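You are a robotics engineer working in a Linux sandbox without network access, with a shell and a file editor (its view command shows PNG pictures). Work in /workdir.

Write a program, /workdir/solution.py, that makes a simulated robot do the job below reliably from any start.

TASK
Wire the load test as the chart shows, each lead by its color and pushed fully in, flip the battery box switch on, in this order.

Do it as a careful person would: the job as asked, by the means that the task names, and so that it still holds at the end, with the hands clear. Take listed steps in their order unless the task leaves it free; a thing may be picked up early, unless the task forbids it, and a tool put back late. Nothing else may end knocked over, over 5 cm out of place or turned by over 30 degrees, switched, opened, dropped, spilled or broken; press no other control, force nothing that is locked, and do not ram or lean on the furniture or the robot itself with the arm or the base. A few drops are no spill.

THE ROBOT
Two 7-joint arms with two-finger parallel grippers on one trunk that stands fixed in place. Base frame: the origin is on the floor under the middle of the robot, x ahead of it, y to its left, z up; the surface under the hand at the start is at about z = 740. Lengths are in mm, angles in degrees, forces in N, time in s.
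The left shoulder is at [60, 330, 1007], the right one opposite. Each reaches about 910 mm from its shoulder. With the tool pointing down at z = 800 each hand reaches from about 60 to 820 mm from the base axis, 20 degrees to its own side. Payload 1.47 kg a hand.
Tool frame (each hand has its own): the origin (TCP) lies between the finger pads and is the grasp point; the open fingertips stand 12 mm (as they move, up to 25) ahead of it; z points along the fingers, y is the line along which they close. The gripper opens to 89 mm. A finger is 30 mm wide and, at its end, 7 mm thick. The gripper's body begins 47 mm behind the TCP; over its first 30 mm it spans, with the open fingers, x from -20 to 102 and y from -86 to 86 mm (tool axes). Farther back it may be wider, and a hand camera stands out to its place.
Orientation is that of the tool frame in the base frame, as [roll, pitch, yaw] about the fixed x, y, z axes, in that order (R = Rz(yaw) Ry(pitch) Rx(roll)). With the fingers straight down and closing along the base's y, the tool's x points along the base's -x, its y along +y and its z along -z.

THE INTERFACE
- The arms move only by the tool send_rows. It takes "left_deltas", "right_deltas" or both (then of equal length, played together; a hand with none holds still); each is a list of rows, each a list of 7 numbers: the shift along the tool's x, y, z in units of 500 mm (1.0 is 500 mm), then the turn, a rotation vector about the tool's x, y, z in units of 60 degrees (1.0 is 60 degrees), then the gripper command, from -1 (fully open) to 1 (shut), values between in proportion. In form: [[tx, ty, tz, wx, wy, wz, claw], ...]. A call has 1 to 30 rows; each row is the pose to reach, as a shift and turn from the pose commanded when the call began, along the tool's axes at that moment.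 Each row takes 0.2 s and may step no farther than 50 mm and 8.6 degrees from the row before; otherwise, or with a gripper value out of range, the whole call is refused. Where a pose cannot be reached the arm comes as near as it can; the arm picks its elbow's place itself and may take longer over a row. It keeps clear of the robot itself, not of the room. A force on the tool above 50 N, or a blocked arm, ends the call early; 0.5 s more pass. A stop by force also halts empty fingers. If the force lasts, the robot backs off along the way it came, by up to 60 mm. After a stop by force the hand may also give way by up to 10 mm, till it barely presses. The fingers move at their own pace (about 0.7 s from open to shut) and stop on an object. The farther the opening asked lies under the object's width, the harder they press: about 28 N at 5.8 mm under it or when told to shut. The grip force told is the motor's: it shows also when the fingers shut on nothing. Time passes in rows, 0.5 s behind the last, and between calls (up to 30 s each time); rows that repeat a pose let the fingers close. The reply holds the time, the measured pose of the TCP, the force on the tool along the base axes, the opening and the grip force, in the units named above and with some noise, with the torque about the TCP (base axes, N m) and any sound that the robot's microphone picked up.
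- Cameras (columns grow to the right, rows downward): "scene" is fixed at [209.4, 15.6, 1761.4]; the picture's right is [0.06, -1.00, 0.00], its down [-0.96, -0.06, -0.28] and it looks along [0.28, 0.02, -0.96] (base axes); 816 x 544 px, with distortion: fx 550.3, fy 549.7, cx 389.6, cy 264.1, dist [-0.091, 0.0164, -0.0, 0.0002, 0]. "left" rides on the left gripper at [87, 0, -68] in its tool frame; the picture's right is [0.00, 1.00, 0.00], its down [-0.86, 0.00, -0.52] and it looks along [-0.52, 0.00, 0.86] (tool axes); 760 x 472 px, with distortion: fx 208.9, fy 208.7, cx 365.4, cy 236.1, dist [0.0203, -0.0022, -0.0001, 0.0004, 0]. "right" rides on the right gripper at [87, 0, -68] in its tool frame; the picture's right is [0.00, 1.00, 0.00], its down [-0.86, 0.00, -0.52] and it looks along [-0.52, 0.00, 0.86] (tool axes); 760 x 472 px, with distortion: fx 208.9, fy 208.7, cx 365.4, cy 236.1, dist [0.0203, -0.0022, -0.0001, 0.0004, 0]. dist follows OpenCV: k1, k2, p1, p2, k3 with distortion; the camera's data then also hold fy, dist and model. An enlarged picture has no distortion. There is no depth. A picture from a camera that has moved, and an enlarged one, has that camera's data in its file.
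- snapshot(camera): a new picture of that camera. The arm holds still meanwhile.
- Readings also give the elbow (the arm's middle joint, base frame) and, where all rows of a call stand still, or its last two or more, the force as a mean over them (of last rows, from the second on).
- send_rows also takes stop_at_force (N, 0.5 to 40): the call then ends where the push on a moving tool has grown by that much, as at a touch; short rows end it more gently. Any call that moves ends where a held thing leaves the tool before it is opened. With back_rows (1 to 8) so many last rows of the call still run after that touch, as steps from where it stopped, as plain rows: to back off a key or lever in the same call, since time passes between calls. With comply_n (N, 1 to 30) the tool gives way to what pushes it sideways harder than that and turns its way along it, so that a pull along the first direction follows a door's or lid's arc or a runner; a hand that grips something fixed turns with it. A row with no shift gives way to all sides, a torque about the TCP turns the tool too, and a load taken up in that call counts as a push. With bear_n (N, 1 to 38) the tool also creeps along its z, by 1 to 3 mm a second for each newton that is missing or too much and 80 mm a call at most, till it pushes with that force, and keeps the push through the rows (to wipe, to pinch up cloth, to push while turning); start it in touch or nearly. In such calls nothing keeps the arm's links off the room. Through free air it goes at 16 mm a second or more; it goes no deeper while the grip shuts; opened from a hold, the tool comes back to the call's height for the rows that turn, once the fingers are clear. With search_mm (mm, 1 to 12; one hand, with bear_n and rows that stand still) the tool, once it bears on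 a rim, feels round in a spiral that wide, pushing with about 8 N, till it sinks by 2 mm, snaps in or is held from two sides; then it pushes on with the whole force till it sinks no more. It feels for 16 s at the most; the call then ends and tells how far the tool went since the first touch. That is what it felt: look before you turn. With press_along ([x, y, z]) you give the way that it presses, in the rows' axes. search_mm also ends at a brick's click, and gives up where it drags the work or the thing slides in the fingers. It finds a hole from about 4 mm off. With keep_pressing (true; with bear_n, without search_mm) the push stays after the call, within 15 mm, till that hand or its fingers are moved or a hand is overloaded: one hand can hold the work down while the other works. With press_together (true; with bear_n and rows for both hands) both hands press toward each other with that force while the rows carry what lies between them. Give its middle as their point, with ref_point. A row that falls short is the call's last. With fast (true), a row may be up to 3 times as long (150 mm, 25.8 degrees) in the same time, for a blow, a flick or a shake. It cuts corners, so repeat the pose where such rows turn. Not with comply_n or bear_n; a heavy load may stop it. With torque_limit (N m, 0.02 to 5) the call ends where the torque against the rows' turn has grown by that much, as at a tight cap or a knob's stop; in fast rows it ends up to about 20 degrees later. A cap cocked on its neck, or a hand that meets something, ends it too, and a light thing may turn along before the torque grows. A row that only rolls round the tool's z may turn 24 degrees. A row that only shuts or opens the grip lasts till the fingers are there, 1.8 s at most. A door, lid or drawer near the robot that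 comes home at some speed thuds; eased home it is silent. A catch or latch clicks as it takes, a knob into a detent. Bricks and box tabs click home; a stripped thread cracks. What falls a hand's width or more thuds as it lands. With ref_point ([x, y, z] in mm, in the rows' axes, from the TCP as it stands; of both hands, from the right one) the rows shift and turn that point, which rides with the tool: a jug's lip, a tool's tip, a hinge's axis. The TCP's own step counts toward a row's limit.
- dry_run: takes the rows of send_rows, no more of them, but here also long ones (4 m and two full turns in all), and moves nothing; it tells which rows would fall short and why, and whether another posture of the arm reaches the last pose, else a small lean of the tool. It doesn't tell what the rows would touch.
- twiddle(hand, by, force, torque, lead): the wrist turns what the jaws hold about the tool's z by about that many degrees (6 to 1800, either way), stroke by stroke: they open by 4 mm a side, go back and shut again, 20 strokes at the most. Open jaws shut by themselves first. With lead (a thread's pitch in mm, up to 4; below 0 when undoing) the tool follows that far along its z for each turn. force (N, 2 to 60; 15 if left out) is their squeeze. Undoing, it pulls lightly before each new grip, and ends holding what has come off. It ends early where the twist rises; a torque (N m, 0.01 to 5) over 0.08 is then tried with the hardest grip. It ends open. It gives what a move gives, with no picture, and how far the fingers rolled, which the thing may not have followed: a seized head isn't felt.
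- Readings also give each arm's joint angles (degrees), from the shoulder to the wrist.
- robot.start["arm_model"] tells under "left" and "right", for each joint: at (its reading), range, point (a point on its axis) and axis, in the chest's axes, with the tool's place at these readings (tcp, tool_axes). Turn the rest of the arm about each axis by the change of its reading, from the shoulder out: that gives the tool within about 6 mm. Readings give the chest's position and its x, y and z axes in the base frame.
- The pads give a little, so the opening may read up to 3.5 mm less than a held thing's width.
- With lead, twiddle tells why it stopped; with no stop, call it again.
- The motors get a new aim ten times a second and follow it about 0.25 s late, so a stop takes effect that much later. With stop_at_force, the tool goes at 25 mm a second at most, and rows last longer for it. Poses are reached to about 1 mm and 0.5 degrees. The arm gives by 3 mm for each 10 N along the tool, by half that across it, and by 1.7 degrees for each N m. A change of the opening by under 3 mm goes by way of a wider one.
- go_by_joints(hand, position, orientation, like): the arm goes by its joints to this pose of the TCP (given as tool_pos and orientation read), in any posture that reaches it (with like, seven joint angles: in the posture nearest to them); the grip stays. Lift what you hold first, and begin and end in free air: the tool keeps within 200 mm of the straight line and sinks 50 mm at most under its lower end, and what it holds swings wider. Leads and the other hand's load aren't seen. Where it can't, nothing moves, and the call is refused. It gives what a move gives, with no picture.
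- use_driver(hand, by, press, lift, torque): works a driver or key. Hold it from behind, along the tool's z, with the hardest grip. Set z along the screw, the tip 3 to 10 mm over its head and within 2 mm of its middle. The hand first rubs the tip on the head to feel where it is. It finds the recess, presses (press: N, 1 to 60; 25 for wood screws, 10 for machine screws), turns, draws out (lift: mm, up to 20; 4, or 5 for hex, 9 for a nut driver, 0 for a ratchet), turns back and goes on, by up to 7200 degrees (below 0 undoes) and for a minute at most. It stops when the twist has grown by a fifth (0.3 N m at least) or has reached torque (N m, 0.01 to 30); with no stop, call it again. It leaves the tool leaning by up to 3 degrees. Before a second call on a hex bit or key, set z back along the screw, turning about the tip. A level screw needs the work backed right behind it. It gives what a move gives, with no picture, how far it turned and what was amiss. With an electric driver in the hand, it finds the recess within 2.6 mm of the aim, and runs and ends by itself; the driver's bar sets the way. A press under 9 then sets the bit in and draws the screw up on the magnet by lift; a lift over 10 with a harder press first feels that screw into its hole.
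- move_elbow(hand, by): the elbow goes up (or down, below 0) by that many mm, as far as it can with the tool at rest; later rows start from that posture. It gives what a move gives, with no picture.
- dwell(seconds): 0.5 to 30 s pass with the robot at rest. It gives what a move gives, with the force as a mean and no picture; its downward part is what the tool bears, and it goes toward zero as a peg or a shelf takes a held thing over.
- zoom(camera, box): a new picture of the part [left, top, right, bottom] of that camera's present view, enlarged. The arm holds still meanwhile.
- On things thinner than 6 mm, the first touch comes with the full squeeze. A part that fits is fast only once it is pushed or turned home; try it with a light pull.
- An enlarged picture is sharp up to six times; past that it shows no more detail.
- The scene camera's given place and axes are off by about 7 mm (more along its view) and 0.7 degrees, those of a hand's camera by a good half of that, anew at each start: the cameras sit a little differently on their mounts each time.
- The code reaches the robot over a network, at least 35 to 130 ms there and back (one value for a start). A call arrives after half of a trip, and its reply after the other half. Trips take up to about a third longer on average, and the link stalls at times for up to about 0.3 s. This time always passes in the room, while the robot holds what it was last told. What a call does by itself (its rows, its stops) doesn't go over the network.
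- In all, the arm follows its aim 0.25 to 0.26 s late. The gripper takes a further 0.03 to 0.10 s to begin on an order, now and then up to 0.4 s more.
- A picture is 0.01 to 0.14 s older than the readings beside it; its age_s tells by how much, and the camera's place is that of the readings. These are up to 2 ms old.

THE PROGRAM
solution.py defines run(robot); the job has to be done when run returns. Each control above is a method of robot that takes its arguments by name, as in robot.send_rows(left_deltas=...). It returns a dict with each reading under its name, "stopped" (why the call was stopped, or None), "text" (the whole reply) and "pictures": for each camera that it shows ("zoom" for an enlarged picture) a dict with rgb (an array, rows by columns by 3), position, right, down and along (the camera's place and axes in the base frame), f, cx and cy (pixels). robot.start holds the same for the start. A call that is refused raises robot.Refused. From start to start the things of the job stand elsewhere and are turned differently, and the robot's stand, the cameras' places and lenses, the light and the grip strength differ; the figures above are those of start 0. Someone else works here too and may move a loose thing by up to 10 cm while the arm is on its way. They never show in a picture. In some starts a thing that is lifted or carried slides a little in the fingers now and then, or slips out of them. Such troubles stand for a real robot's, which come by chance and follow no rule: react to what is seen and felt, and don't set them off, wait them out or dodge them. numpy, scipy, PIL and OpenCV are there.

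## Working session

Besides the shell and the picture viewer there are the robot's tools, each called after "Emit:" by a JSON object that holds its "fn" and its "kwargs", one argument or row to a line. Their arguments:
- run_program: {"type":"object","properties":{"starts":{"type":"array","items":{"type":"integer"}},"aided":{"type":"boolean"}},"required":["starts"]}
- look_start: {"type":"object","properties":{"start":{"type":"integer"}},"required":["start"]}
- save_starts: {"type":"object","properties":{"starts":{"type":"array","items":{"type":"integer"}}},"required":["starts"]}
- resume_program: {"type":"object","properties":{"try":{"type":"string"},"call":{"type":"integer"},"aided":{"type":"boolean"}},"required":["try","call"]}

Start 0 reads:
t: 0.0
left_tool_pos: [397.2, 237.4, 1083.3]
left_orientation: [180.0, 0.1, -179.9]
left_wrist_force: [-0.7, 0.0, 0.9]
left_ft_torque: [0.0, 0.0, 0.01]
left_finger_gap: 88.7
left_grasp_force: 0.1
left_joint angles: [83.3, -42.6, -45.5, 120.0, -29.0, 92.4, -134.9]
left_elbow: [78.5, 505.7, 1243.0]
right_tool_pos: [364.0, -144.9, 1112.3]
right_orientation: [180.0, 0.0, 180.0]
right_wrist_force: [0.5, -0.1, -0.2]
right_ft_torque: [0.01, 0.0, -0.01]
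right_finger_gap: 89.0
right_grasp_force: 0.2
right_joint angles: [57.8, -24.8, -19.9, 115.4, -8.2, 88.1, -140.2]
right_elbow: [35.8, -406.5, 1292.5]
chest position: [-0.0, 0.1, 1007.0]
chest axes: [[1.0, 0.0004, 0.0], [-0.0004, 1.0, 0.0], [0.0, 0.0, 1.0]]
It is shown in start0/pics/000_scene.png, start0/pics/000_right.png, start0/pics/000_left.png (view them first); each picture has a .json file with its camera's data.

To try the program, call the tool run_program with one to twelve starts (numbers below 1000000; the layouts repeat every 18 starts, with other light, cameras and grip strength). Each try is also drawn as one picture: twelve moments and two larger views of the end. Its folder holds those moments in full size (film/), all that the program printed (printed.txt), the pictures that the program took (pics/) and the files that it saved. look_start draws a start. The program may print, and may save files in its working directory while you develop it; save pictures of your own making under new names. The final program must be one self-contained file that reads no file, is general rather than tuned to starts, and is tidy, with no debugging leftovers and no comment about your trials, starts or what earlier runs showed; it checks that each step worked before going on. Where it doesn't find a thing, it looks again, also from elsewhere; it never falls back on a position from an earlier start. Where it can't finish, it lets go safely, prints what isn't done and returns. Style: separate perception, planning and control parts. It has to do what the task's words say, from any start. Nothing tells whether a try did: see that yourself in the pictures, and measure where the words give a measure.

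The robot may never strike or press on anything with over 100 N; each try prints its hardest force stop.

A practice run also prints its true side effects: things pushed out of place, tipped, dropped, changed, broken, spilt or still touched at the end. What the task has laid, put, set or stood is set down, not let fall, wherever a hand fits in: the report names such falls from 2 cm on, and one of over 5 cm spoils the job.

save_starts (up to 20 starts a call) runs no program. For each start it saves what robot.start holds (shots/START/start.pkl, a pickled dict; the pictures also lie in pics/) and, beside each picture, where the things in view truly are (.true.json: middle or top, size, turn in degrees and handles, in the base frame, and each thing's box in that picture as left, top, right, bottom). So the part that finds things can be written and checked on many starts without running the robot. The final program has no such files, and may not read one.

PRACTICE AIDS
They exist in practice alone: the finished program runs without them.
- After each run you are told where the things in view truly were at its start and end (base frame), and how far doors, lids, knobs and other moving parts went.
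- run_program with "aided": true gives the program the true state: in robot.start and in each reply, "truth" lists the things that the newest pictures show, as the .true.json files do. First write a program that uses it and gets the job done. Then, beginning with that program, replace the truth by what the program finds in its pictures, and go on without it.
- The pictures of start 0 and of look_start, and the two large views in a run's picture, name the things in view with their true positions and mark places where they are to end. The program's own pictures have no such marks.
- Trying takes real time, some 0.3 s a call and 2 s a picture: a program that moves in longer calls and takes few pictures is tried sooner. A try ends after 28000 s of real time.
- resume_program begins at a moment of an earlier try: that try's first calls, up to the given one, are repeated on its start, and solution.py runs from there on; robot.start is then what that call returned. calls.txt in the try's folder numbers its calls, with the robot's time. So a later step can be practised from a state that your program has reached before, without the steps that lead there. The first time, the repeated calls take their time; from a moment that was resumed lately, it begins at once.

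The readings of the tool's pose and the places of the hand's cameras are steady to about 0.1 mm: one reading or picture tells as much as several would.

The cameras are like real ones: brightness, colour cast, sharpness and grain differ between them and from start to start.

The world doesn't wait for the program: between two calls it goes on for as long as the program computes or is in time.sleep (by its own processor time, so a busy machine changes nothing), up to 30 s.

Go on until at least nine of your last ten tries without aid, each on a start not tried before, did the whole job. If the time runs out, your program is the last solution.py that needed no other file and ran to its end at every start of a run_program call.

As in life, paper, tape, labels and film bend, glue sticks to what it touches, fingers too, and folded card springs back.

```bash
cd /workdir; ls -R . | head -50; cat start0/pics/*.json
```

```text
.:
pics
start0

./pics:

./start0:
pics

./start0/pics:
000_left.json
000_left.png
000_right.json
000_right.png
000_scene.json
000_scene.png
{"position": [311.0, 236.5, 1149.8], "right": [-0.0017, 1.0, 0.0007], "down": [0.8548, 0.0011, 0.5189], "along": [0.5189, 0.0015, -0.8548], "f": 208.9, "cx": 365.4, "cy": 236.1, "fy": 208.7, "dist": [0.0203, -0.0022, -0.0001, 0.0004, 0], "model": "radial", "age_s": 0.086}{"position": [277.5, -143.6, 1179.5], "right": [-0.0008, 1.0, 0.0004], "down": [0.8559, 0.0005, 0.5171], "along": [0.5171, 0.0008, -0.8559], "f": 208.9, "cx": 365.4, "cy": 236.1, "fy": 208.7, "dist": [0.0203, -0.0022, -0.0001, 0.0004, 0], "model": "radial", "age_s": 0.086}{"position": [209.4, 15.6, 1761.4], "right": [0.0634, -0.998, 0.0], "down": [-0.9569, -0.0608, -0.2839], "along": [0.2834, 0.018, -0.9588], "f": 550.3, "cx": 389.6, "cy": 264.1, "fy":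 549.7, "dist": [-0.091, 0.0164, -0.0, 0.0002, 0], "model": "radial", "age_s": 0.08}
```

View /workdir/start0/pics/000_scene.png

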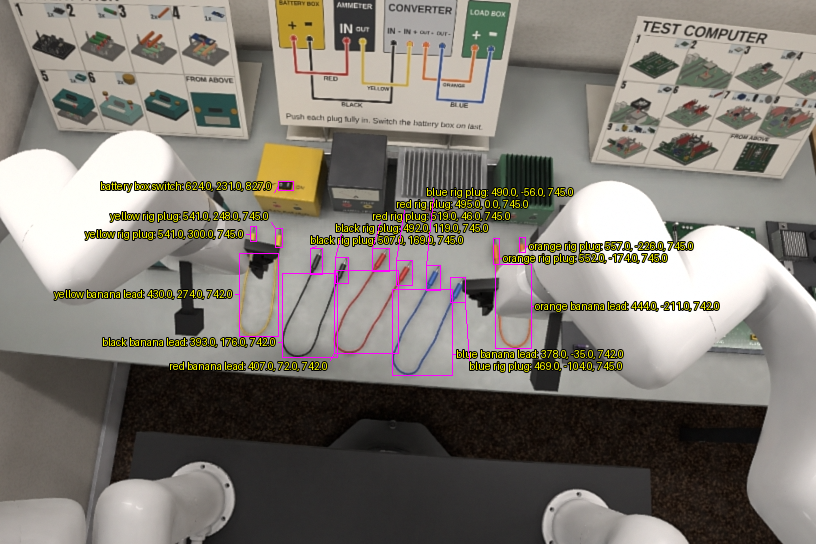

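View /workdir/start0/pics/000_right.png

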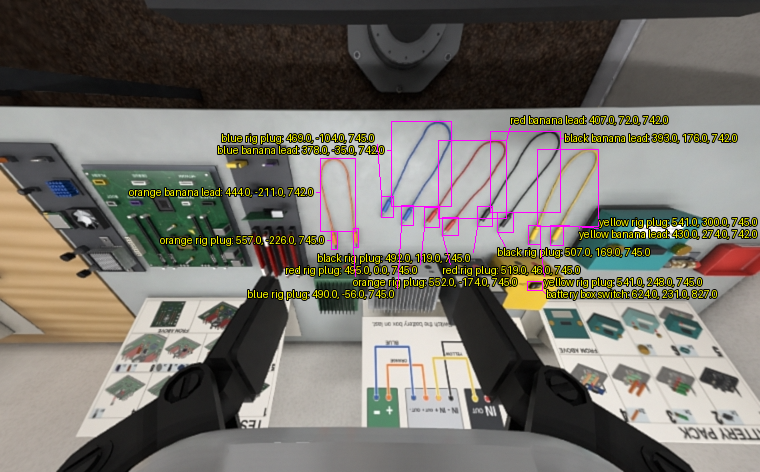

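View /workdir/start0/pics/000_left.png

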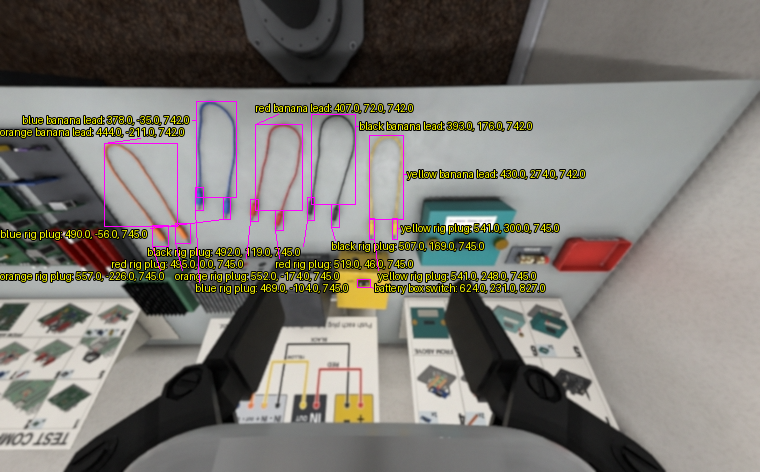

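Emit:
{"fn": "save_starts", "kwargs": {
  "starts": [0,1,2,3,4,5,6,7,8,9,10,11,12,13,14,15,16,17]
}}

```text
shots/0: start.pkl, pics/000_scene.true.json, pics/000_right.true.json, pics/000_left.true.json
shots/1: start.pkl, pics/000_scene.true.json, pics/000_right.true.json, pics/000_left.true.json
shots/2: start.pkl, pics/000_scene.true.json, pics/000_right.true.json, pics/000_left.true.json
shots/3: start.pkl, pics/000_scene.true.json, pics/000_right.true.json, pics/000_left.true.json
shots/4: start.pkl, pics/000_scene.true.json, pics/000_right.true.json, pics/000_left.true.json
shots/5: start.pkl, pics/000_scene.true.json, pics/000_right.true.json, pics/000_left.true.json
shots/6: start.pkl, pics/000_scene.true.json, pics/000_right.true.json, pics/000_left.true.json
shots/7: start.pkl, pics/000_scene.true.json, pics/000_right.true.json, pics/000_left.true.json
shots/8: start.pkl, pics/000_scene.true.json, pics/000_right.true.json, pics/000_left.true.json
shots/9: start.pkl, pics/000_scene.true.json, pics/000_right.true.json, pics/000_left.true.json
shots/10: start.pkl, pics/000_scene.true.json, pics/000_right.true.json, pics/000_left.true.json
shots/11: start.pkl, pics/000_scene.true.json, pics/000_right.true.json, pics/000_left.true.json
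shots/12: start.pkl, pics/000_scene.true.json, pics/000_right.true.json, pics/000_left.true.json
shots/13: start.pkl, pics/000_scene.true.json, pics/000_right.true.json, pics/000_left.true.json
shots/14: start.pkl, pics/000_scene.true.json, pics/000_right.true.json, pics/000_left.true.json
shots/15: start.pkl, pics/000_scene.true.json, pics/000_right.true.json, pics/000_left.true.json
shots/16: start.pkl, pics/000_scene.true.json, pics/000_right.true.json, pics/000_left.true.json
shots/17: start.pkl, pics/000_scene.true.json, pics/000_right.true.json, pics/000_left.true.json
```

```bash
cd /workdir; ls shots/0/pics; cat shots/0/pics/000_scene.true.json; echo; python3 -c "
import pickle
d=pickle.load(open('shots/0/start.pkl','rb'))
for k,v in d.items():
    if k=='pictures':
        for c,p in v.items(): print(c,{a:(b.shape if hasattr(b,'shape') and b.size>10 else b) for a,b in p.items()})
    else: print(k,v)
"; nproc; free -g; python3 -V; pip list 2>/dev/null
```

```text
000_left.json
000_left.png
000_left.true.json
000_right.json
000_right.png
000_right.true.json
000_scene.json
000_scene.png
000_scene.true.json
{"time_s": 0.0, "things": [{"name": "black banana lead", "centre": [393.0, 176.0, 742.0], "corners": [[328.0, 169.0, 742.0], [468.0, 127.0, 745.0], [483.0, 176.0, 745.0], [340.0, 213.0, 742.0]], "top_z": 745.0, "box": [282, 273, 337, 357]}, {"name": "black rig plug", "centre": [507.0, 169.0, 745.0], "size": [11.0, 11.0, 54.0], "yaw": 73.0, "tilt": 90, "foot_top_z": [740.0, 751.0], "box": [310, 248, 322, 274]}, {"name": "black rig plug", "centre": [492.0, 119.0, 745.0], "size": [11.0, 11.0, 54.0], "yaw": 73.0, "tilt": 90, "foot_top_z": [740.0, 751.0], "box": [335, 257, 348, 283]}, {"name": "red banana lead", "centre": [407.0, 72.0, 742.0], "corners": [[338.0, 84.0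, 742.0], [473.0, 11.0, 745.0], [496.0, 57.0, 745.0], [352.0, 119.0, 742.0]], "top_z": 745.0, "box": [334, 270, 398, 353]}, {"name": "red rig plug", "centre": [519.0, 46.0, 745.0], "size": [11.0, 11.0, 54.0], "yaw": 64.0, "tilt": 90, "foot_top_z": [740.0, 751.0], "box": [372, 248, 389, 271]}, {"name": "red rig plug", "centre": [495.0, 0.0, 745.0], "size": [11.0, 11.0, 54.0], "yaw": 64.0, "tilt": 90, "foot_top_z": [740.0, 751.0], "box": [396, 260, 412, 285]}, {"name": "yellow banana lead", "centre": [430.0, 274.0, 742.0], "corners": [[360.0, 291.0, 742.0], [362.0, 259.0, 742.0], [516.0, 248.0, 745.0], [516.0, 300.0, 745.0]], "top_z": 745.0, "box": [239, 253, 278, 336]}, {"name": "yellow rig plug", "centre": [541.0, 300.0, 745.0], "size": [11.0, 11.0, 54.0], "yaw": 90.0, "tilt": 90, "foot_top_z": [740.0, 751.0], "box": [250, 226, 256, 241]}, {"name": "yellow rig plug", "centre": [541.0, 248.0, 745.0], "size": [11.0, 11.0, 54.0], "yaw": 90.0, "tilt": 90, "foot_top_z": [740.0, 751.0], "box": [275, 228, 282, 247]}, {"name": "orange banana lead", "centre": [444.0, -211.0, 742.0], "corners": [[372.0, -201.0, 742.0], [378.0, -233.0, 742.0], [532.0, -228.0, 745.0], [527.0, -177.0, 745.0]], "top_z": 745.0, "box": [495, 264, 531, 348]}, {"name": "orange rig plug", "centre": [552.0, -174.0, 745.0], "size": [11.0, 11.0, 54.0], "yaw": 96.0, "tilt": 90, "foot_top_z": [740.0, 751.0], "box": [493, 238, 499, 264]}, {"name": "orange rig plug", "centre": [557.0, -226.0, 745.0], "size": [11.0, 11.0, 54.0], "yaw": 96.0, "tilt": 90, "foot_top_z": [740.0, 751.0], "box": [519, 237, 525, 252]}, {"name": "blue banana lead", "centre": [378.0, -35.0, 742.0], "corners": [[307.0, -27.0, 742.0], [447.0, -94.0, 745.0], [467.0, -46.0, 745.0], [325.0, 8.0, 742.0]], "top_z": 745.0, "box": [392, 289, 452, 375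]}, {"name": "blue rig plug", "centre": [490.0, -56.0, 745.0], "size": [11.0, 11.0, 54.0], "yaw": 66.0, "tilt": 90, "foot_top_z": [740.0, 751.0], "box": [426, 265, 440, 290]}, {"name": "blue rig plug", "centre": [469.0, -104.0, 745.0], "size": [11.0, 11.0, 54.0], "yaw": 66.0, "tilt": 90, "foot_top_z": [740.0, 751.0], "box": [450, 277, 465, 302]}, {"name": "battery box switch", "centre": [624.0, 231.0, 827.0], "handles": [[623.0, 223.0, 833.0]], "moves": "turns", "axis": [1.0, -0.06, 0.0], "pivot": [624.0, 230.0, 825.0], "now": -12.0, "shut_open": [-12.0, 12.0], "box": [278, 181, 293, 190]}]}
stopped None
text t: 0.0
left_tool_pos: [397.2, 237.4, 1083.3]
left_orientation: [180.0, 0.1, -179.9]
left_wrist_force: [-0.7, 0.0, 0.9]
left_ft_torque: [0.0, 0.0, 0.01]
left_finger_gap: 88.7
left_grasp_force: 0.1
left_joint angles: [83.3, -42.6, -45.5, 120.0, -29.0, 92.4, -134.9]
left_elbow: [78.5, 505.7, 1243.0]
right_tool_pos: [364.0, -144.9, 1112.3]
right_orientation: [180.0, 0.0, 180.0]
right_wrist_force: [0.5, -0.1, -0.2]
right_ft_torque: [0.01, 0.0, -0.01]
right_finger_gap: 89.0
right_grasp_force: 0.2
right_joint angles: [57.8, -24.8, -19.9, 115.4, -8.2, 88.1, -140.2]
right_elbow: [35.8, -406.5, 1292.5]
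chest position: [-0.0, 0.1, 1007.0]
chest axes: [[1.0, 0.0004, 0.0], [-0.0004, 1.0, 0.0], [0.0, 0.0, 1.0]]
t 0.0
left_tool_pos [397.2, 237.4, 1083.3]
left_orientation [180.0, 0.1, -179.9]
left_wrist_force [-0.7, 0.0, 0.9]
left_ft_torque [0.0, 0.0, 0.01]
left_finger_gap 88.7
left_grasp_force 0.1
left_joint angles [83.3, -42.6, -45.5, 120.0, -29.0, 92.4, -134.9]
left_elbow [78.5, 505.7, 1243.0]
right_tool_pos [364.0, -144.9, 1112.3]
right_orientation [180.0, 0.0, 180.0]
right_wrist_force [0.5, -0.1, -0.2]
right_ft_torque [0.01, 0.0, -0.01]
right_finger_gap 89.0
right_grasp_force 0.2
right_joint angles [57.8, -24.8, -19.9, 115.4, -8.2, 88.1, -140.2]
right_elbow [35.8, -406.5, 1292.5]
chest position [-0.0, 0.1, 1007.0]
chest axes [[1.0, 0.0004, 0.0], [-0.0004, 1.0, 0.0], [0.0, 0.0, 1.0]]
scene {'position': array([ 209.4,   15.6, 1761.4]), 'right': array([ 0.0634, -0.998 ,  0.    ]), 'down': array([-0.9569, -0.0608, -0.2839]), 'along': array([ 0.2834,  0.018 , -0.9588]), 'f': 550.3, 'cx': 389.6, 'cy': 264.1, 'fy': 549.7, 'dist': array([-0.091 ,  0.0164, -0.    ,  0.0002,  0.    ]), 'model': 'radial', 'age_s': 0.08, 'rgb': (544, 816, 3)}
right {'position': array([ 277.5, -143.6, 1179.5]), 'right': array([-8.e-04,  1.e+00,  4.e-04]), 'down': array([8.559e-01, 5.000e-04, 5.171e-01]), 'along': array([ 5.171e-01,  8.000e-04, -8.559e-01]), 'f': 208.9, 'cx': 365.4, 'cy': 236.1, 'fy': 208.7, 'dist': array([ 0.0203, -0.0022, -0.0001,  0.0004,  0.    ]), 'model': 'radial', 'age_s': 0.086, 'rgb': (472, 760, 3)}
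left {'position': array([ 311. ,  236.5, 1149.8]), 'right': array([-1.7e-03,  1.0e+00,  7.0e-04]), 'down': array([0.8548, 0.0011, 0.5189]), 'along': array([ 0.5189,  0.0015, -0.8548]), 'f': 208.9, 'cx': 365.4, 'cy': 236.1, 'fy': 208.7, 'dist': array([ 0.0203, -0.0022, -0.0001,  0.0004,  0.    ]), 'model': 'radial', 'age_s': 0.086, 'rgb': (472, 760, 3)}
arm_model {'left': {'at': [83.26, -42.64, -45.51, 120.01, -29.01, 92.43, -134.89], 'range': [[-175.0, 175.0], [-116.0, 118.0], [-175.0, 175.0], [-3.0, 181.0], [-175.0, 175.0], [-95.0, 178.0], [-175.0, 175.0]], 'point': [[60.0, 330.0, 0.0], [60.0, 330.0, 0.0], [36.7, 527.1, 215.5], [77.1, 504.6, 240.5], [343.2, 291.0, 323.0], [343.2, 291.0, 323.0], [397.1, 237.2, 226.1]], 'axis': [[0.0, 0.0, -1.0], [0.9931, 0.1174, 0.0], [0.0795, -0.6727, -0.7356], [0.6343, 0.6034, -0.4833], [-0.7057, 0.7072, -0.0432], [0.7078, 0.7064, 0.0015], [-0.0016, -0.0005, 1.0]], 'slides': [False, False, False, False, False, False, False], 'tcp': [397.3, 237.3, 76.3], 'tool_axes': [[-1.0, -0.001, -0.0016], [-0.001, 1.0, 0.0005], [0.0016, 0.0005, -1.0]]}, 'right': {'at': [57.77, -24.82, -19.94, 115.36, -8.24, 88.15, -140.22], 'range': [[-175.0, 175.0], [-116.0, 118.0], [-175.0, 175.0], [-3.0, 181.0], [-175.0, 175.0], [-95.0, 178.0], [-175.0, 175.0]], 'point': [[60.0, -330.0, 0.0], [60.0, -330.0, 0.0], [-5.6, -434.0, 265.9], [33.4, -405.7, 286.6], [305.4, -193.5, 352.3], [305.4, -193.5, 352.3], [363.8, -144.9, 255.3]], 'axis': [[0.0, 0.0, 1.0], [-0.8459, 0.5334, 0.0], [-0.2239, -0.3551, 0.9076], [-0.63, 0.7633, 0.1432], [0.7678, 0.6398, -0.0322], [-0.6402, 0.7682, 0.0], [0.0001, 0.0001, -1.0]], 'slides': [False, False, False, False, False, False, False], 'tcp': [363.8, -144.8, 105.5], 'tool_axes': [[-1.0, -0.0004, -0.0001], [-0.0004, 1.0, 0.0001], [0.0001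, 0.0001, -1.0]]}}
2
               total        used        free      shared  buff/cache   available
Mem:               3           0           3           0           0           3
Swap:              0           0           0
Python 3.13.15
```

```bash
cd /workdir; mkdir -p tmp; python3 -c "
from PIL import Image
for k in range(3):
    M=Image.new('RGB',(816*2,440*3))
    for i in range(6):
        im=Image.open(f'shots/{k*6+i}/pics/000_scene.png').crop((0,0,816,440))
        M.paste(im,((i%2)*816,(i//2)*440))
    M.save(f'tmp/m{k}.png')
"
```

```text
(no output)
```

View /workdir/tmp/m0.png

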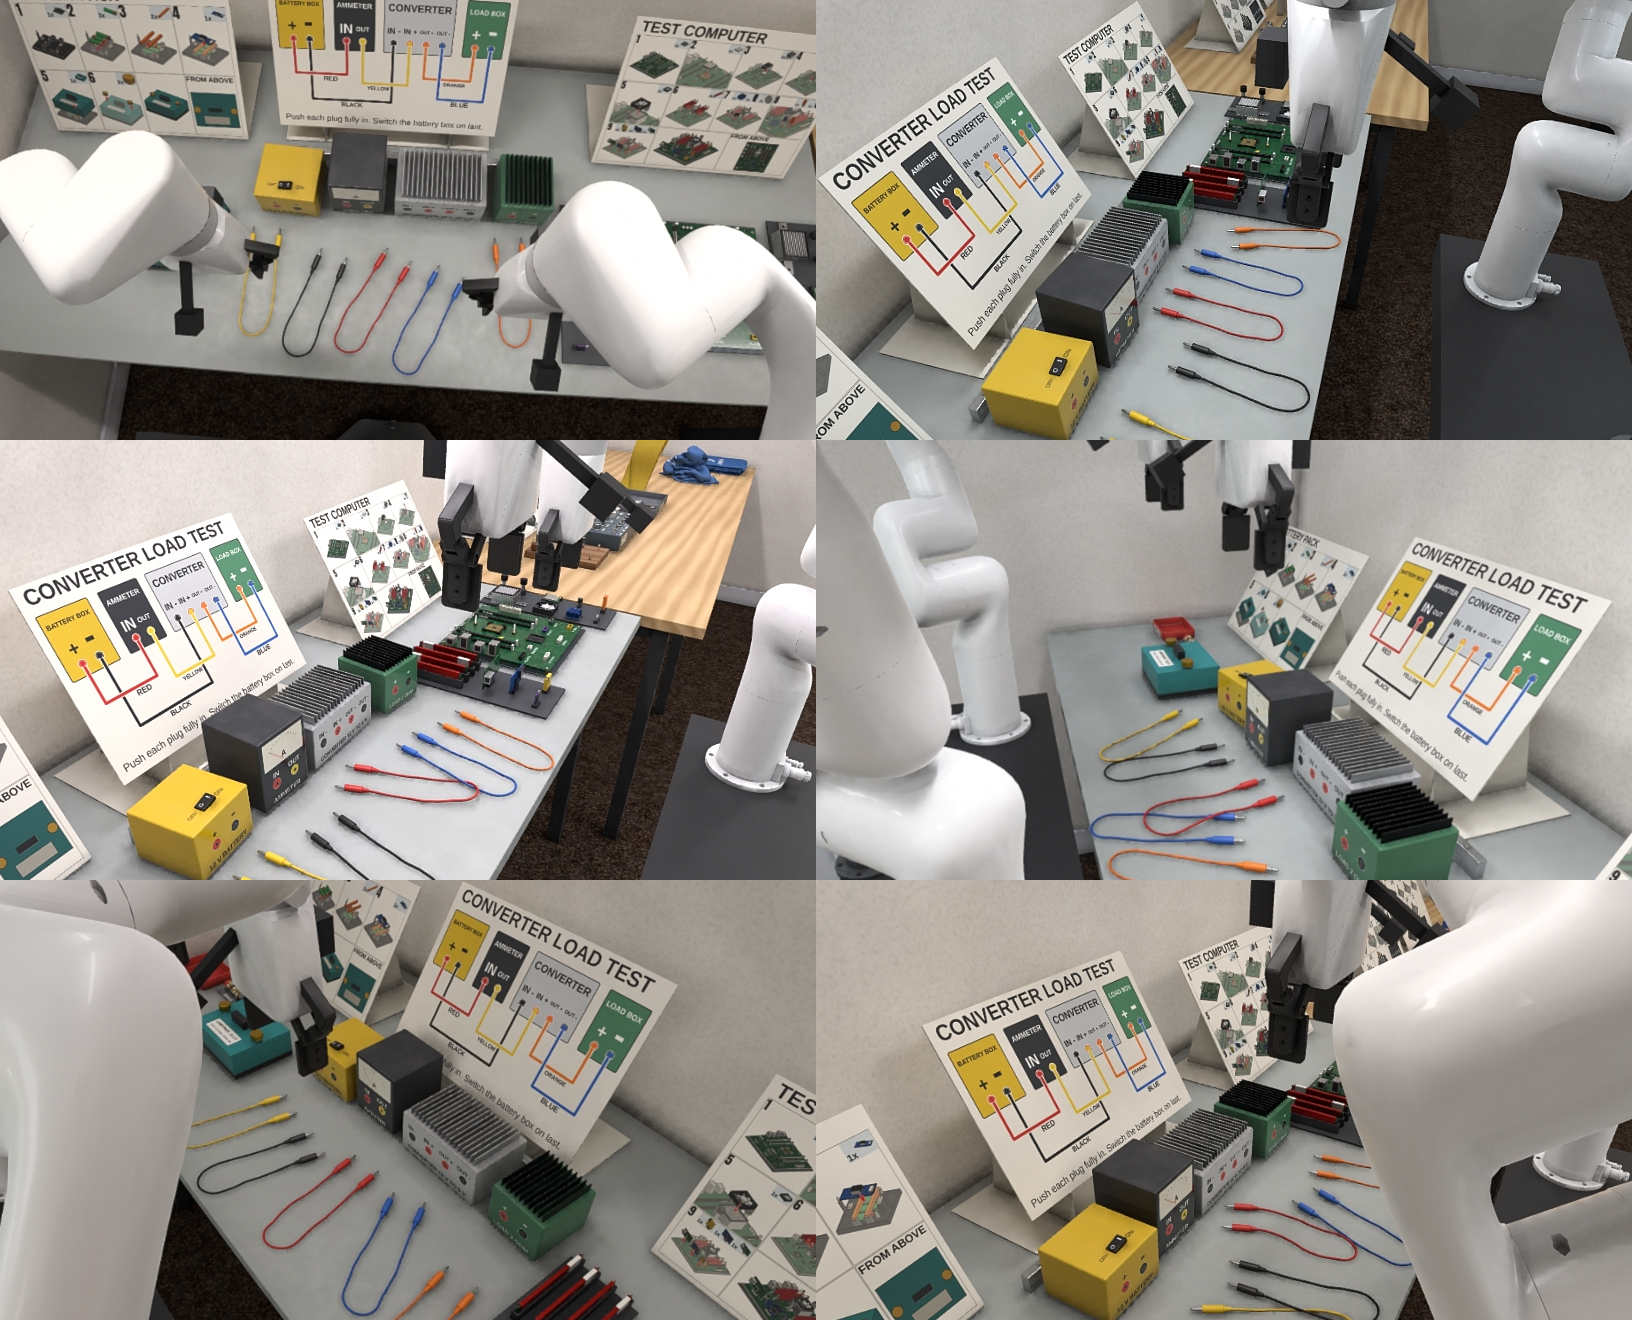

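View /workdir/tmp/m1.png

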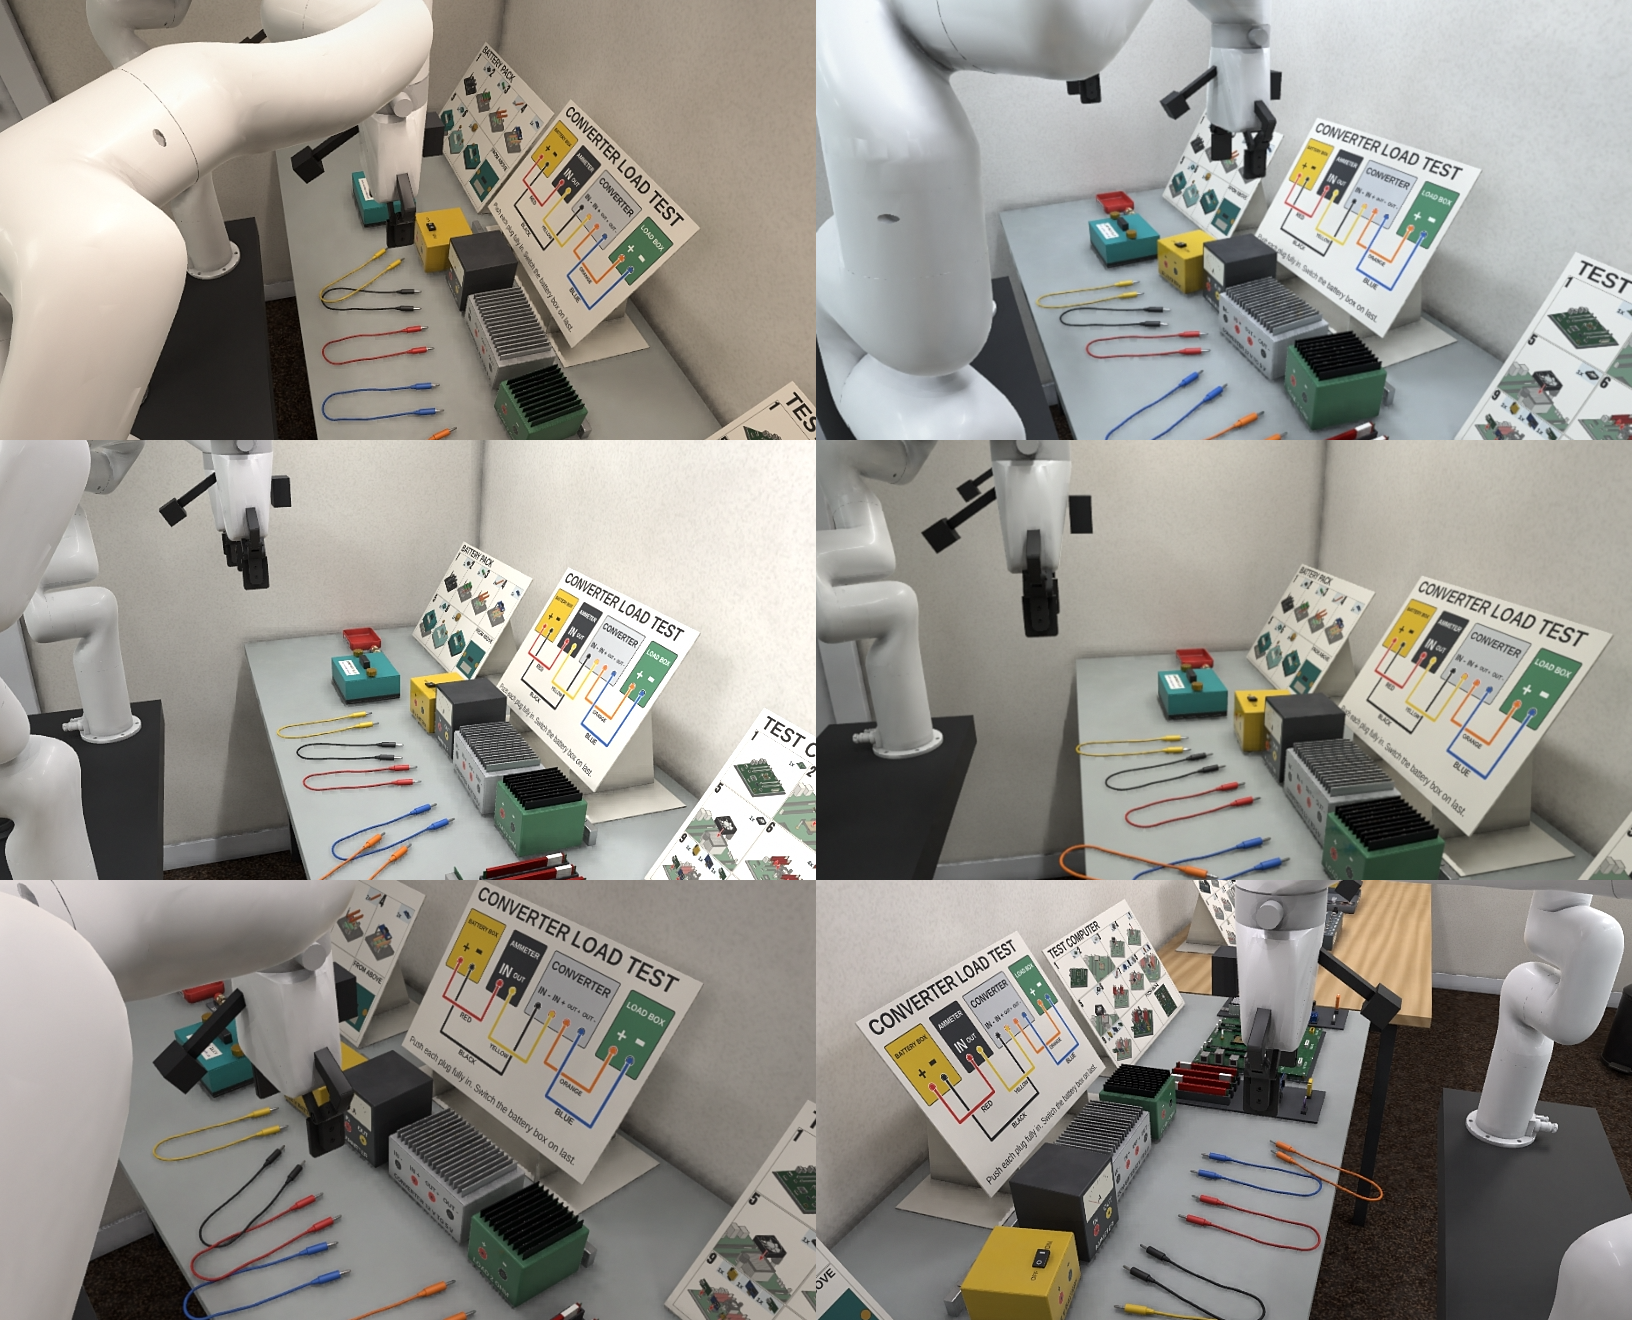

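View /workdir/tmp/m2.png

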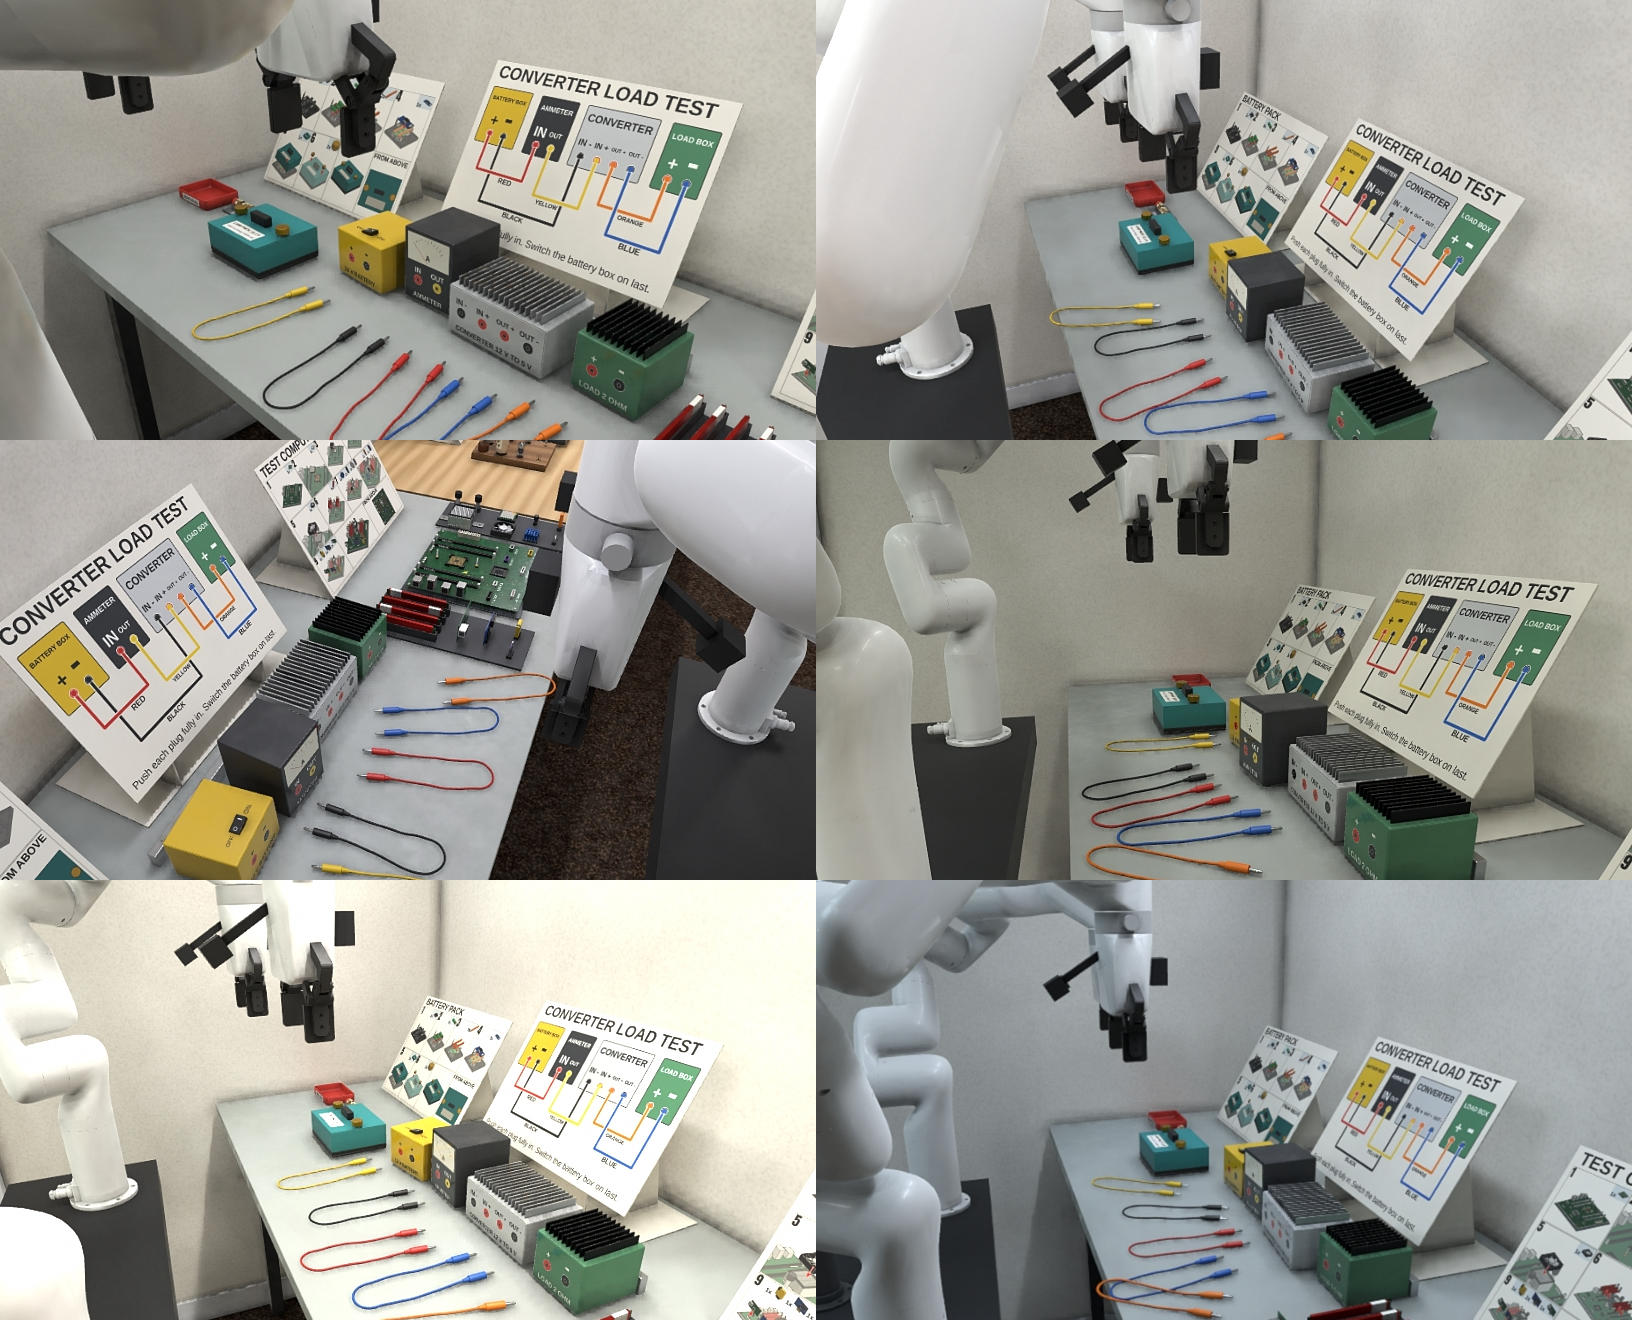

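```bash
cd /workdir; python3 -c "
import json,pickle,numpy as np
for s in range(18):
    d=pickle.load(open(f'shots/{s}/start.pkl','rb'))
    T={}
    for c in ['scene','left','right']:
        for t in json.load(open(f'shots/{s}/pics/000_{c}.true.json'))['things']:
            T[(t['name'],tuple(t['centre']))]=t
    P=d['pictures']
    print(s,'L',d['left_tool_pos'],'R',d['right_tool_pos'],'chest',d['chest position'],d['chest axes'][0],'cam',P['scene']['position'],P['scene']['f'],P['left']['f'],P['right']['f'],P['left']['rgb'].shape,P['scene']['rgb'].shape)
    print('    ',' '.join(f\"{k[0][:3]}({k[1][0]:.0f},{k[1][1]:.0f},{k[1][2]:.0f},{t['yaw']:.0f})\" for k,t in sorted(T.items()) if 'plug' in k[0]))
    print('    ',[(t['name'],t['centre'],t.get('axis'),t.get('handles')) for k,t in T.items() if 'plug' not in k[0] and 'lead' not in k[0]])
"; python3 -c "import cv2,scipy,numpy;print(cv2.__version__,scipy.__version__,numpy.__version__)"; python3 -c "import matplotlib"; python3 -c "import torch";python3 -c "import sklearn"; which gcc g++
```

```text
0 L [397.2, 237.4, 1083.3] R [364.0, -144.9, 1112.3] chest [-0.0, 0.1, 1007.0] [1.0, 0.0004, 0.0] cam [ 209.4   15.6 1761.4] 550.3 208.9 208.9 (472, 760, 3) (544, 816, 3)
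     bla(492,119,745,73) bla(507,169,745,73) blu(469,-104,745,66) blu(490,-56,745,66) ora(552,-174,745,96) ora(557,-226,745,96) red(495,0,745,64) red(519,46,745,64) yel(541,248,745,90) yel(541,300,745,90)
     [('battery box switch', [624.0, 231.0, 827.0], [1.0, -0.06, 0.0], [[623.0, 223.0, 833.0]])]
1 L [371.1, 125.3, 1166.0] R [406.5, -221.2, 1090.1] chest [-0.1, 0.1, 1007.1] [1.0, 0.0004, 0.0] cam [ 328.2  562.4 1433.2] 594.5 208.9 208.9 (472, 760, 3) (544, 816, 3)
     bla(526,-31,745,82) bla(533,20,745,82) blu(583,-262,745,84) blu(588,-211,745,84) ora(521,-304,745,113) ora(541,-351,745,113) red(596,-145,745,86) red(599,-93,745,86) yel(569,116,745,80) yel(578,167,745,80)
     [('battery box switch', [671.0, 127.0, 827.0], [1.0, 0.04, 0.0], [[671.0, 119.0, 833.0]])]
2 L [355.1, 165.2, 1168.8] R [368.6, -132.7, 1082.1] chest [-0.0, 0.1, 1006.9] [1.0, 0.0004, 0.0] cam [ 160.9  663.1 1366.2] 641.9 208.9 208.9 (472, 760, 3) (544, 816, 3)
     bla(554,104,745,77) bla(566,154,745,77) blu(554,-137,745,79) blu(560,-93,745,78) ora(519,-237,745,79) ora(529,-186,745,79) red(587,37,745,109) red(601,-13,745,107) yel(595,265,745,92) yel(597,213,745,92)
     [('battery box switch', [677.0, 241.0, 827.0], [1.0, 0.1, 0.0], [[678.0, 233.0, 833.0]])]
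3 L [350.3, 174.9, 1152.3] R [378.0, -102.5, 1129.5] chest [-0.0, -0.0, 1006.7] [1.0, 0.0, 0.0] cam [ 137.2 -711.  1263.3] 606.6 208.9 208.9 (472, 760, 3) (544, 816, 3)
     bla(410,89,745,89) bla(411,141,745,89) blu(354,-102,745,69) blu(373,-54,745,69) ora(349,-210,745,60) ora(375,-165,745,60) red(436,15,745,100) red(445,-35,745,99) yel(381,279,745,121) yel(408,234,745,121)
     [('battery box switch', [508.0, 234.0, 827.0], [0.98, 0.2, 0.0], [[510.0, 226.0, 833.0]])]
4 L [356.7, 161.7, 1122.0] R [373.4, -118.2, 1126.0] chest [0.2, 0.0, 1007.2] [1.0, 0.0, 0.0] cam [ 131.5 -590.4 1499.6] 619.5 208.9 208.9 (472, 760, 3) (544, 816, 3)
     bla(471,46,745,77) bla(483,97,745,77) blu(510,-112,745,120) blu(535,-157,745,120) ora(481,-258,745,100) ora(490,-309,745,100) red(507,-1,745,100) red(516,-52,745,100) yel(488,158,745,78) yel(499,209,745,78)
     [('battery box switch', [623.0, 177.0, 827.0], [1.0, 0.02, 0.0], [[623.0, 169.0, 833.0]])]
5 L [349.4, 303.9, 1162.8] R [462.6, -17.2, 1097.8] chest [-0.2, 0.2, 1007.0] [1.0, 0.0004, 0.0] cam [ 170.   793.9 1364.2] 624.1 208.9 208.9 (472, 760, 3) (544, 816, 3)
     bla(428,234,746,93) bla(447,192,745,101) blu(414,-23,745,73) blu(430,26,745,73) ora(439,-78,745,103) ora(451,-129,745,103) red(496,124,745,115) red(518,76,745,115) yel(428,335,745,122) yel(450,289,745,121)
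     [('battery box switch', [571.0, 323.0, 827.0], [1.0, 0.01, 0.0], [[571.0, 315.0, 833.0]])]
6 L [322.5, 222.5, 1173.1] R [376.2, -108.0, 1171.4] chest [-0.1, -0.1, 1006.9] [1.0, 0.0004, 0.0] cam [ 261.5 -586.9 1569.4] 515.9 208.9 208.9 (472, 760, 3) (544, 816, 3)
     bla(460,81,745,75) bla(473,127,745,78) blu(435,-156,745,81) blu(443,-105,745,81) ora(446,-203,745,102) ora(457,-254,745,102) red(456,-26,745,86) red(460,26,745,86) yel(441,257,745,122) yel(467,215,745,119)
     [('battery box switch', [548.0, 228.0, 827.0], [1.0, -0.03, 0.0], [[548.0, 220.0, 833.0]])]
7 L [314.0, 234.0, 1156.8] R [462.1, -24.1, 1087.7] chest [-0.1, 0.2, 1007.0] [1.0, 0.0, 0.0] cam [ 106.4 -667.8 1291.1] 545.0 208.9 208.9 (472, 760, 3) (544, 816, 3)
     bla(386,139,745,63) bla(410,185,745,63) blu(385,-36,745,112) blu(404,-84,745,112) ora(422,-158,745,98) ora(430,-209,745,98) red(419,29,745,69) red(438,77,745,69) yel(382,262,745,81) yel(390,313,745,81)
     [('battery box switch', [499.0, 279.0, 827.0], [0.99, 0.14, 0.0], [[500.0, 271.0, 833.0]])]
8 L [348.0, 179.2, 1133.0] R [350.0, -175.7, 1186.3] chest [0.0, -0.1, 1007.0] [1.0, 0.0004, 0.0] cam [  281.6 -1084.5  1411.6] 692.1 208.9 208.9 (472, 760, 3) (544, 816, 3)
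     bla(597,40,745,71) bla(614,89,745,71) blu(605,-148,745,105) blu(619,-198,745,105) ora(502,-211,746,127) ora(532,-253,745,125) red(603,-56,745,80) red(612,-5,745,80) yel(590,241,745,92) yel(592,189,745,92)
     [('battery box switch', [727.0, 173.0, 827.0], [1.0, 0.04, 0.0], [[727.0, 165.0, 833.0]])]
9 L [340.9, 192.8, 1124.4] R [363.2, -146.5, 1089.5] chest [-0.1, -0.0, 1007.0] [1.0, 0.0004, 0.0] cam [ 396.6 -769.7 1234.1] 586.1 208.9 208.9 (472, 760, 3) (544, 816, 3)
     bla(601,171,745,102) bla(612,120,745,102) blu(620,-109,745,101) blu(630,-160,745,101) ora(491,-205,746,57) ora(529,-160,746,59) red(629,53,745,102) red(639,2,745,102) yel(564,206,745,85) yel(569,257,745,85)
     [('battery box switch', [715.0, 231.0, 827.0], [0.99, -0.11, 0.0], [[714.0, 223.0, 833.0]])]
10 L [293.1, 259.7, 1189.7] R [387.3, -58.4, 1089.3] chest [-0.0, 0.1, 1007.2] [1.0, 0.0004, 0.0] cam [ 181.3 -486.5 1462. ] 692.1 208.9 208.9 (472, 760, 3) (544, 816, 3)
     bla(489,260,745,117) bla(499,209,745,120) blu(440,10,745,77) blu(451,60,745,77) ora(531,-134,745,80) ora(540,-83,745,80) red(481,94,745,89) red(482,146,745,91) yel(515,317,745,80) yel(524,368,745,80)
     [('battery box switch', [603.0, 331.0, 827.0], [1.0, 0.09, 0.0], [[603.0, 323.0, 833.0]])]
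11 L [394.3, 242.4, 1098.8] R [457.2, -70.9, 1128.5] chest [0.1, 0.0, 1007.0] [1.0, 0.0004, 0.0] cam [ 291.7  781.7 1400.1] 654.2 208.9 208.9 (472, 760, 3) (544, 816, 3)
     bla(565,156,745,70) bla(572,202,745,73) blu(544,-95,745,87) blu(548,-44,745,87) ora(434,-127,745,62) ora(441,-158,745,66) red(526,21,745,84) red(532,72,745,84) yel(555,263,745,96) yel(555,308,745,92)
     [('battery box switch', [662.0, 287.0, 827.0], [0.99, 0.17, 0.0], [[664.0, 279.0, 833.0]])]
12 L [331.2, 209.1, 1121.2] R [382.8, -81.9, 1128.7] chest [-0.1, -0.2, 1007.0] [1.0, 0.0, 0.0] cam [  27.8 -529.6 1292.1] 689.9 208.9 208.9 (472, 760, 3) (544, 816, 3)
     bla(573,121,745,98) bla(580,70,745,98) blu(581,-69,745,97) blu(585,-119,745,91) ora(602,-209,745,81) ora(608,-159,745,87) red(579,18,745,106) red(593,-32,745,106) yel(587,219,745,80) yel(596,270,745,80)
     [('battery box switch', [712.0, 227.0, 827.0], [1.0, -0.07, 0.0], [[711.0, 219.0, 833.0]])]
13 L [425.0, 321.6, 1117.6] R [391.4, 0.5, 1169.0] chest [-0.0, -0.0, 1007.1] [1.0, 0.0, 0.0] cam [ 202.9 -573.2 1401.6] 568.5 208.9 208.9 (472, 760, 3) (544, 816, 3)
     bla(508,204,745,83) bla(515,256,745,83) blu(536,-22,745,77) blu(548,29,745,77) ora(528,-114,745,90) ora(528,-62,745,90) red(485,137,745,97) red(491,85,745,97) yel(437,286,745,71) yel(455,335,745,71)
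     [('battery box switch', [633.0, 336.0, 827.0], [1.0, -0.02, 0.0], [[633.0, 328.0, 833.0]])]
14 L [351.8, 171.7, 1163.9] R [370.6, -126.1, 1093.0] chest [-0.0, -0.0, 1007.1] [1.0, 0.0004, 0.0] cam [ 360.1  580.6 1542.2] 628.0 208.9 208.9 (472, 760, 3) (544, 816, 3)
     bla(635,153,745,94) bla(636,107,745,90) blu(611,-68,745,115) blu(633,-115,745,115) ora(529,-180,745,120) ora(555,-225,745,120) red(602,28,745,104) red(615,-23,745,104) yel(597,200,745,104) yel(606,249,745,107)
     [('battery box switch', [714.0, 227.0, 827.0], [1.0, 0.08, 0.0], [[715.0, 219.0, 833.0]])]
15 L [370.4, 126.4, 1094.4] R [393.3, -243.2, 1109.5] chest [-0.1, -0.0, 1007.0] [1.0, 0.0004, 0.0] cam [ 255.9 -867.4 1111.6] 598.7 208.9 208.9 (472, 760, 3) (544, 816, 3)
     bla(429,61,745,104) bla(442,11,745,104) blu(484,-189,745,88) blu(486,-137,745,88) ora(400,-318,745,56) ora(429,-275,745,56) red(444,-33,745,104) red(456,-84,745,104) yel(490,166,745,84) yel(495,217,745,84)
     [('battery box switch', [570.0, 139.0, 827.0], [1.0, 0.1, 0.0], [[571.0, 131.0, 833.0]])]
16 L [356.8, 161.2, 1109.6] R [364.8, -142.5, 1132.0] chest [-0.0, 0.0, 1006.9] [1.0, 0.0004, 0.0] cam [ 207.2 -745.9 1251.5] 559.4 208.9 208.9 (472, 760, 3) (544, 816, 3)
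     bla(587,43,745,85) bla(591,94,745,85) blu(587,-189,745,88) blu(588,-137,745,88) ora(563,-306,745,76) ora(575,-255,745,76) red(540,-90,745,83) red(546,-38,745,83) yel(570,258,745,92) yel(571,206,745,92)
     [('battery box switch', [663.0, 180.0, 827.0], [0.98, 0.17, 0.0], [[664.0, 172.0, 833.0]])]
17 L [413.0, 209.5, 1105.8] R [369.1, -130.5, 1132.7] chest [-0.1, 0.0, 1007.1] [1.0, 0.0004, 0.0] cam [  177.  -1054.2  1309.3] 692.1 208.9 208.9 (472, 760, 3) (544, 816, 3)
     bla(575,98,745,66) bla(596,146,745,66) blu(514,-60,745,96) blu(522,-112,745,99) ora(453,-217,745,53) ora(486,-174,745,64) red(577,-20,745,85) red(581,32,745,85) yel(524,247,745,55) yel(554,289,745,55)
     [('battery box switch', [686.0, 231.0, 827.0], [1.0, 0.0, 0.0], [[686.0, 223.0, 833.0]])]
4.12.0 1.16.1 2.3.5Traceback (most recent call last):
  File "<string>", line 1, in <module>
    import matplotlib
ModuleNotFoundError: No module named 'matplotlib'
Traceback (most recent call last):
  File "<string>", line 1, in <module>
    import torch
ModuleNotFoundError: No module named 'torch'
Traceback (most recent call last):
  File "<string>", line 1, in <module>
    import sklearn
ModuleNotFoundError: No module named 'sklearn'
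which: no gcc in (/usr/local/sbin:/usr/local/bin:/usr/sbin:/usr/bin:/sbin:/bin)
which: no g++ in (/usr/local/sbin:/usr/local/bin:/usr/sbin:/usr/bin:/sbin:/bin)
```

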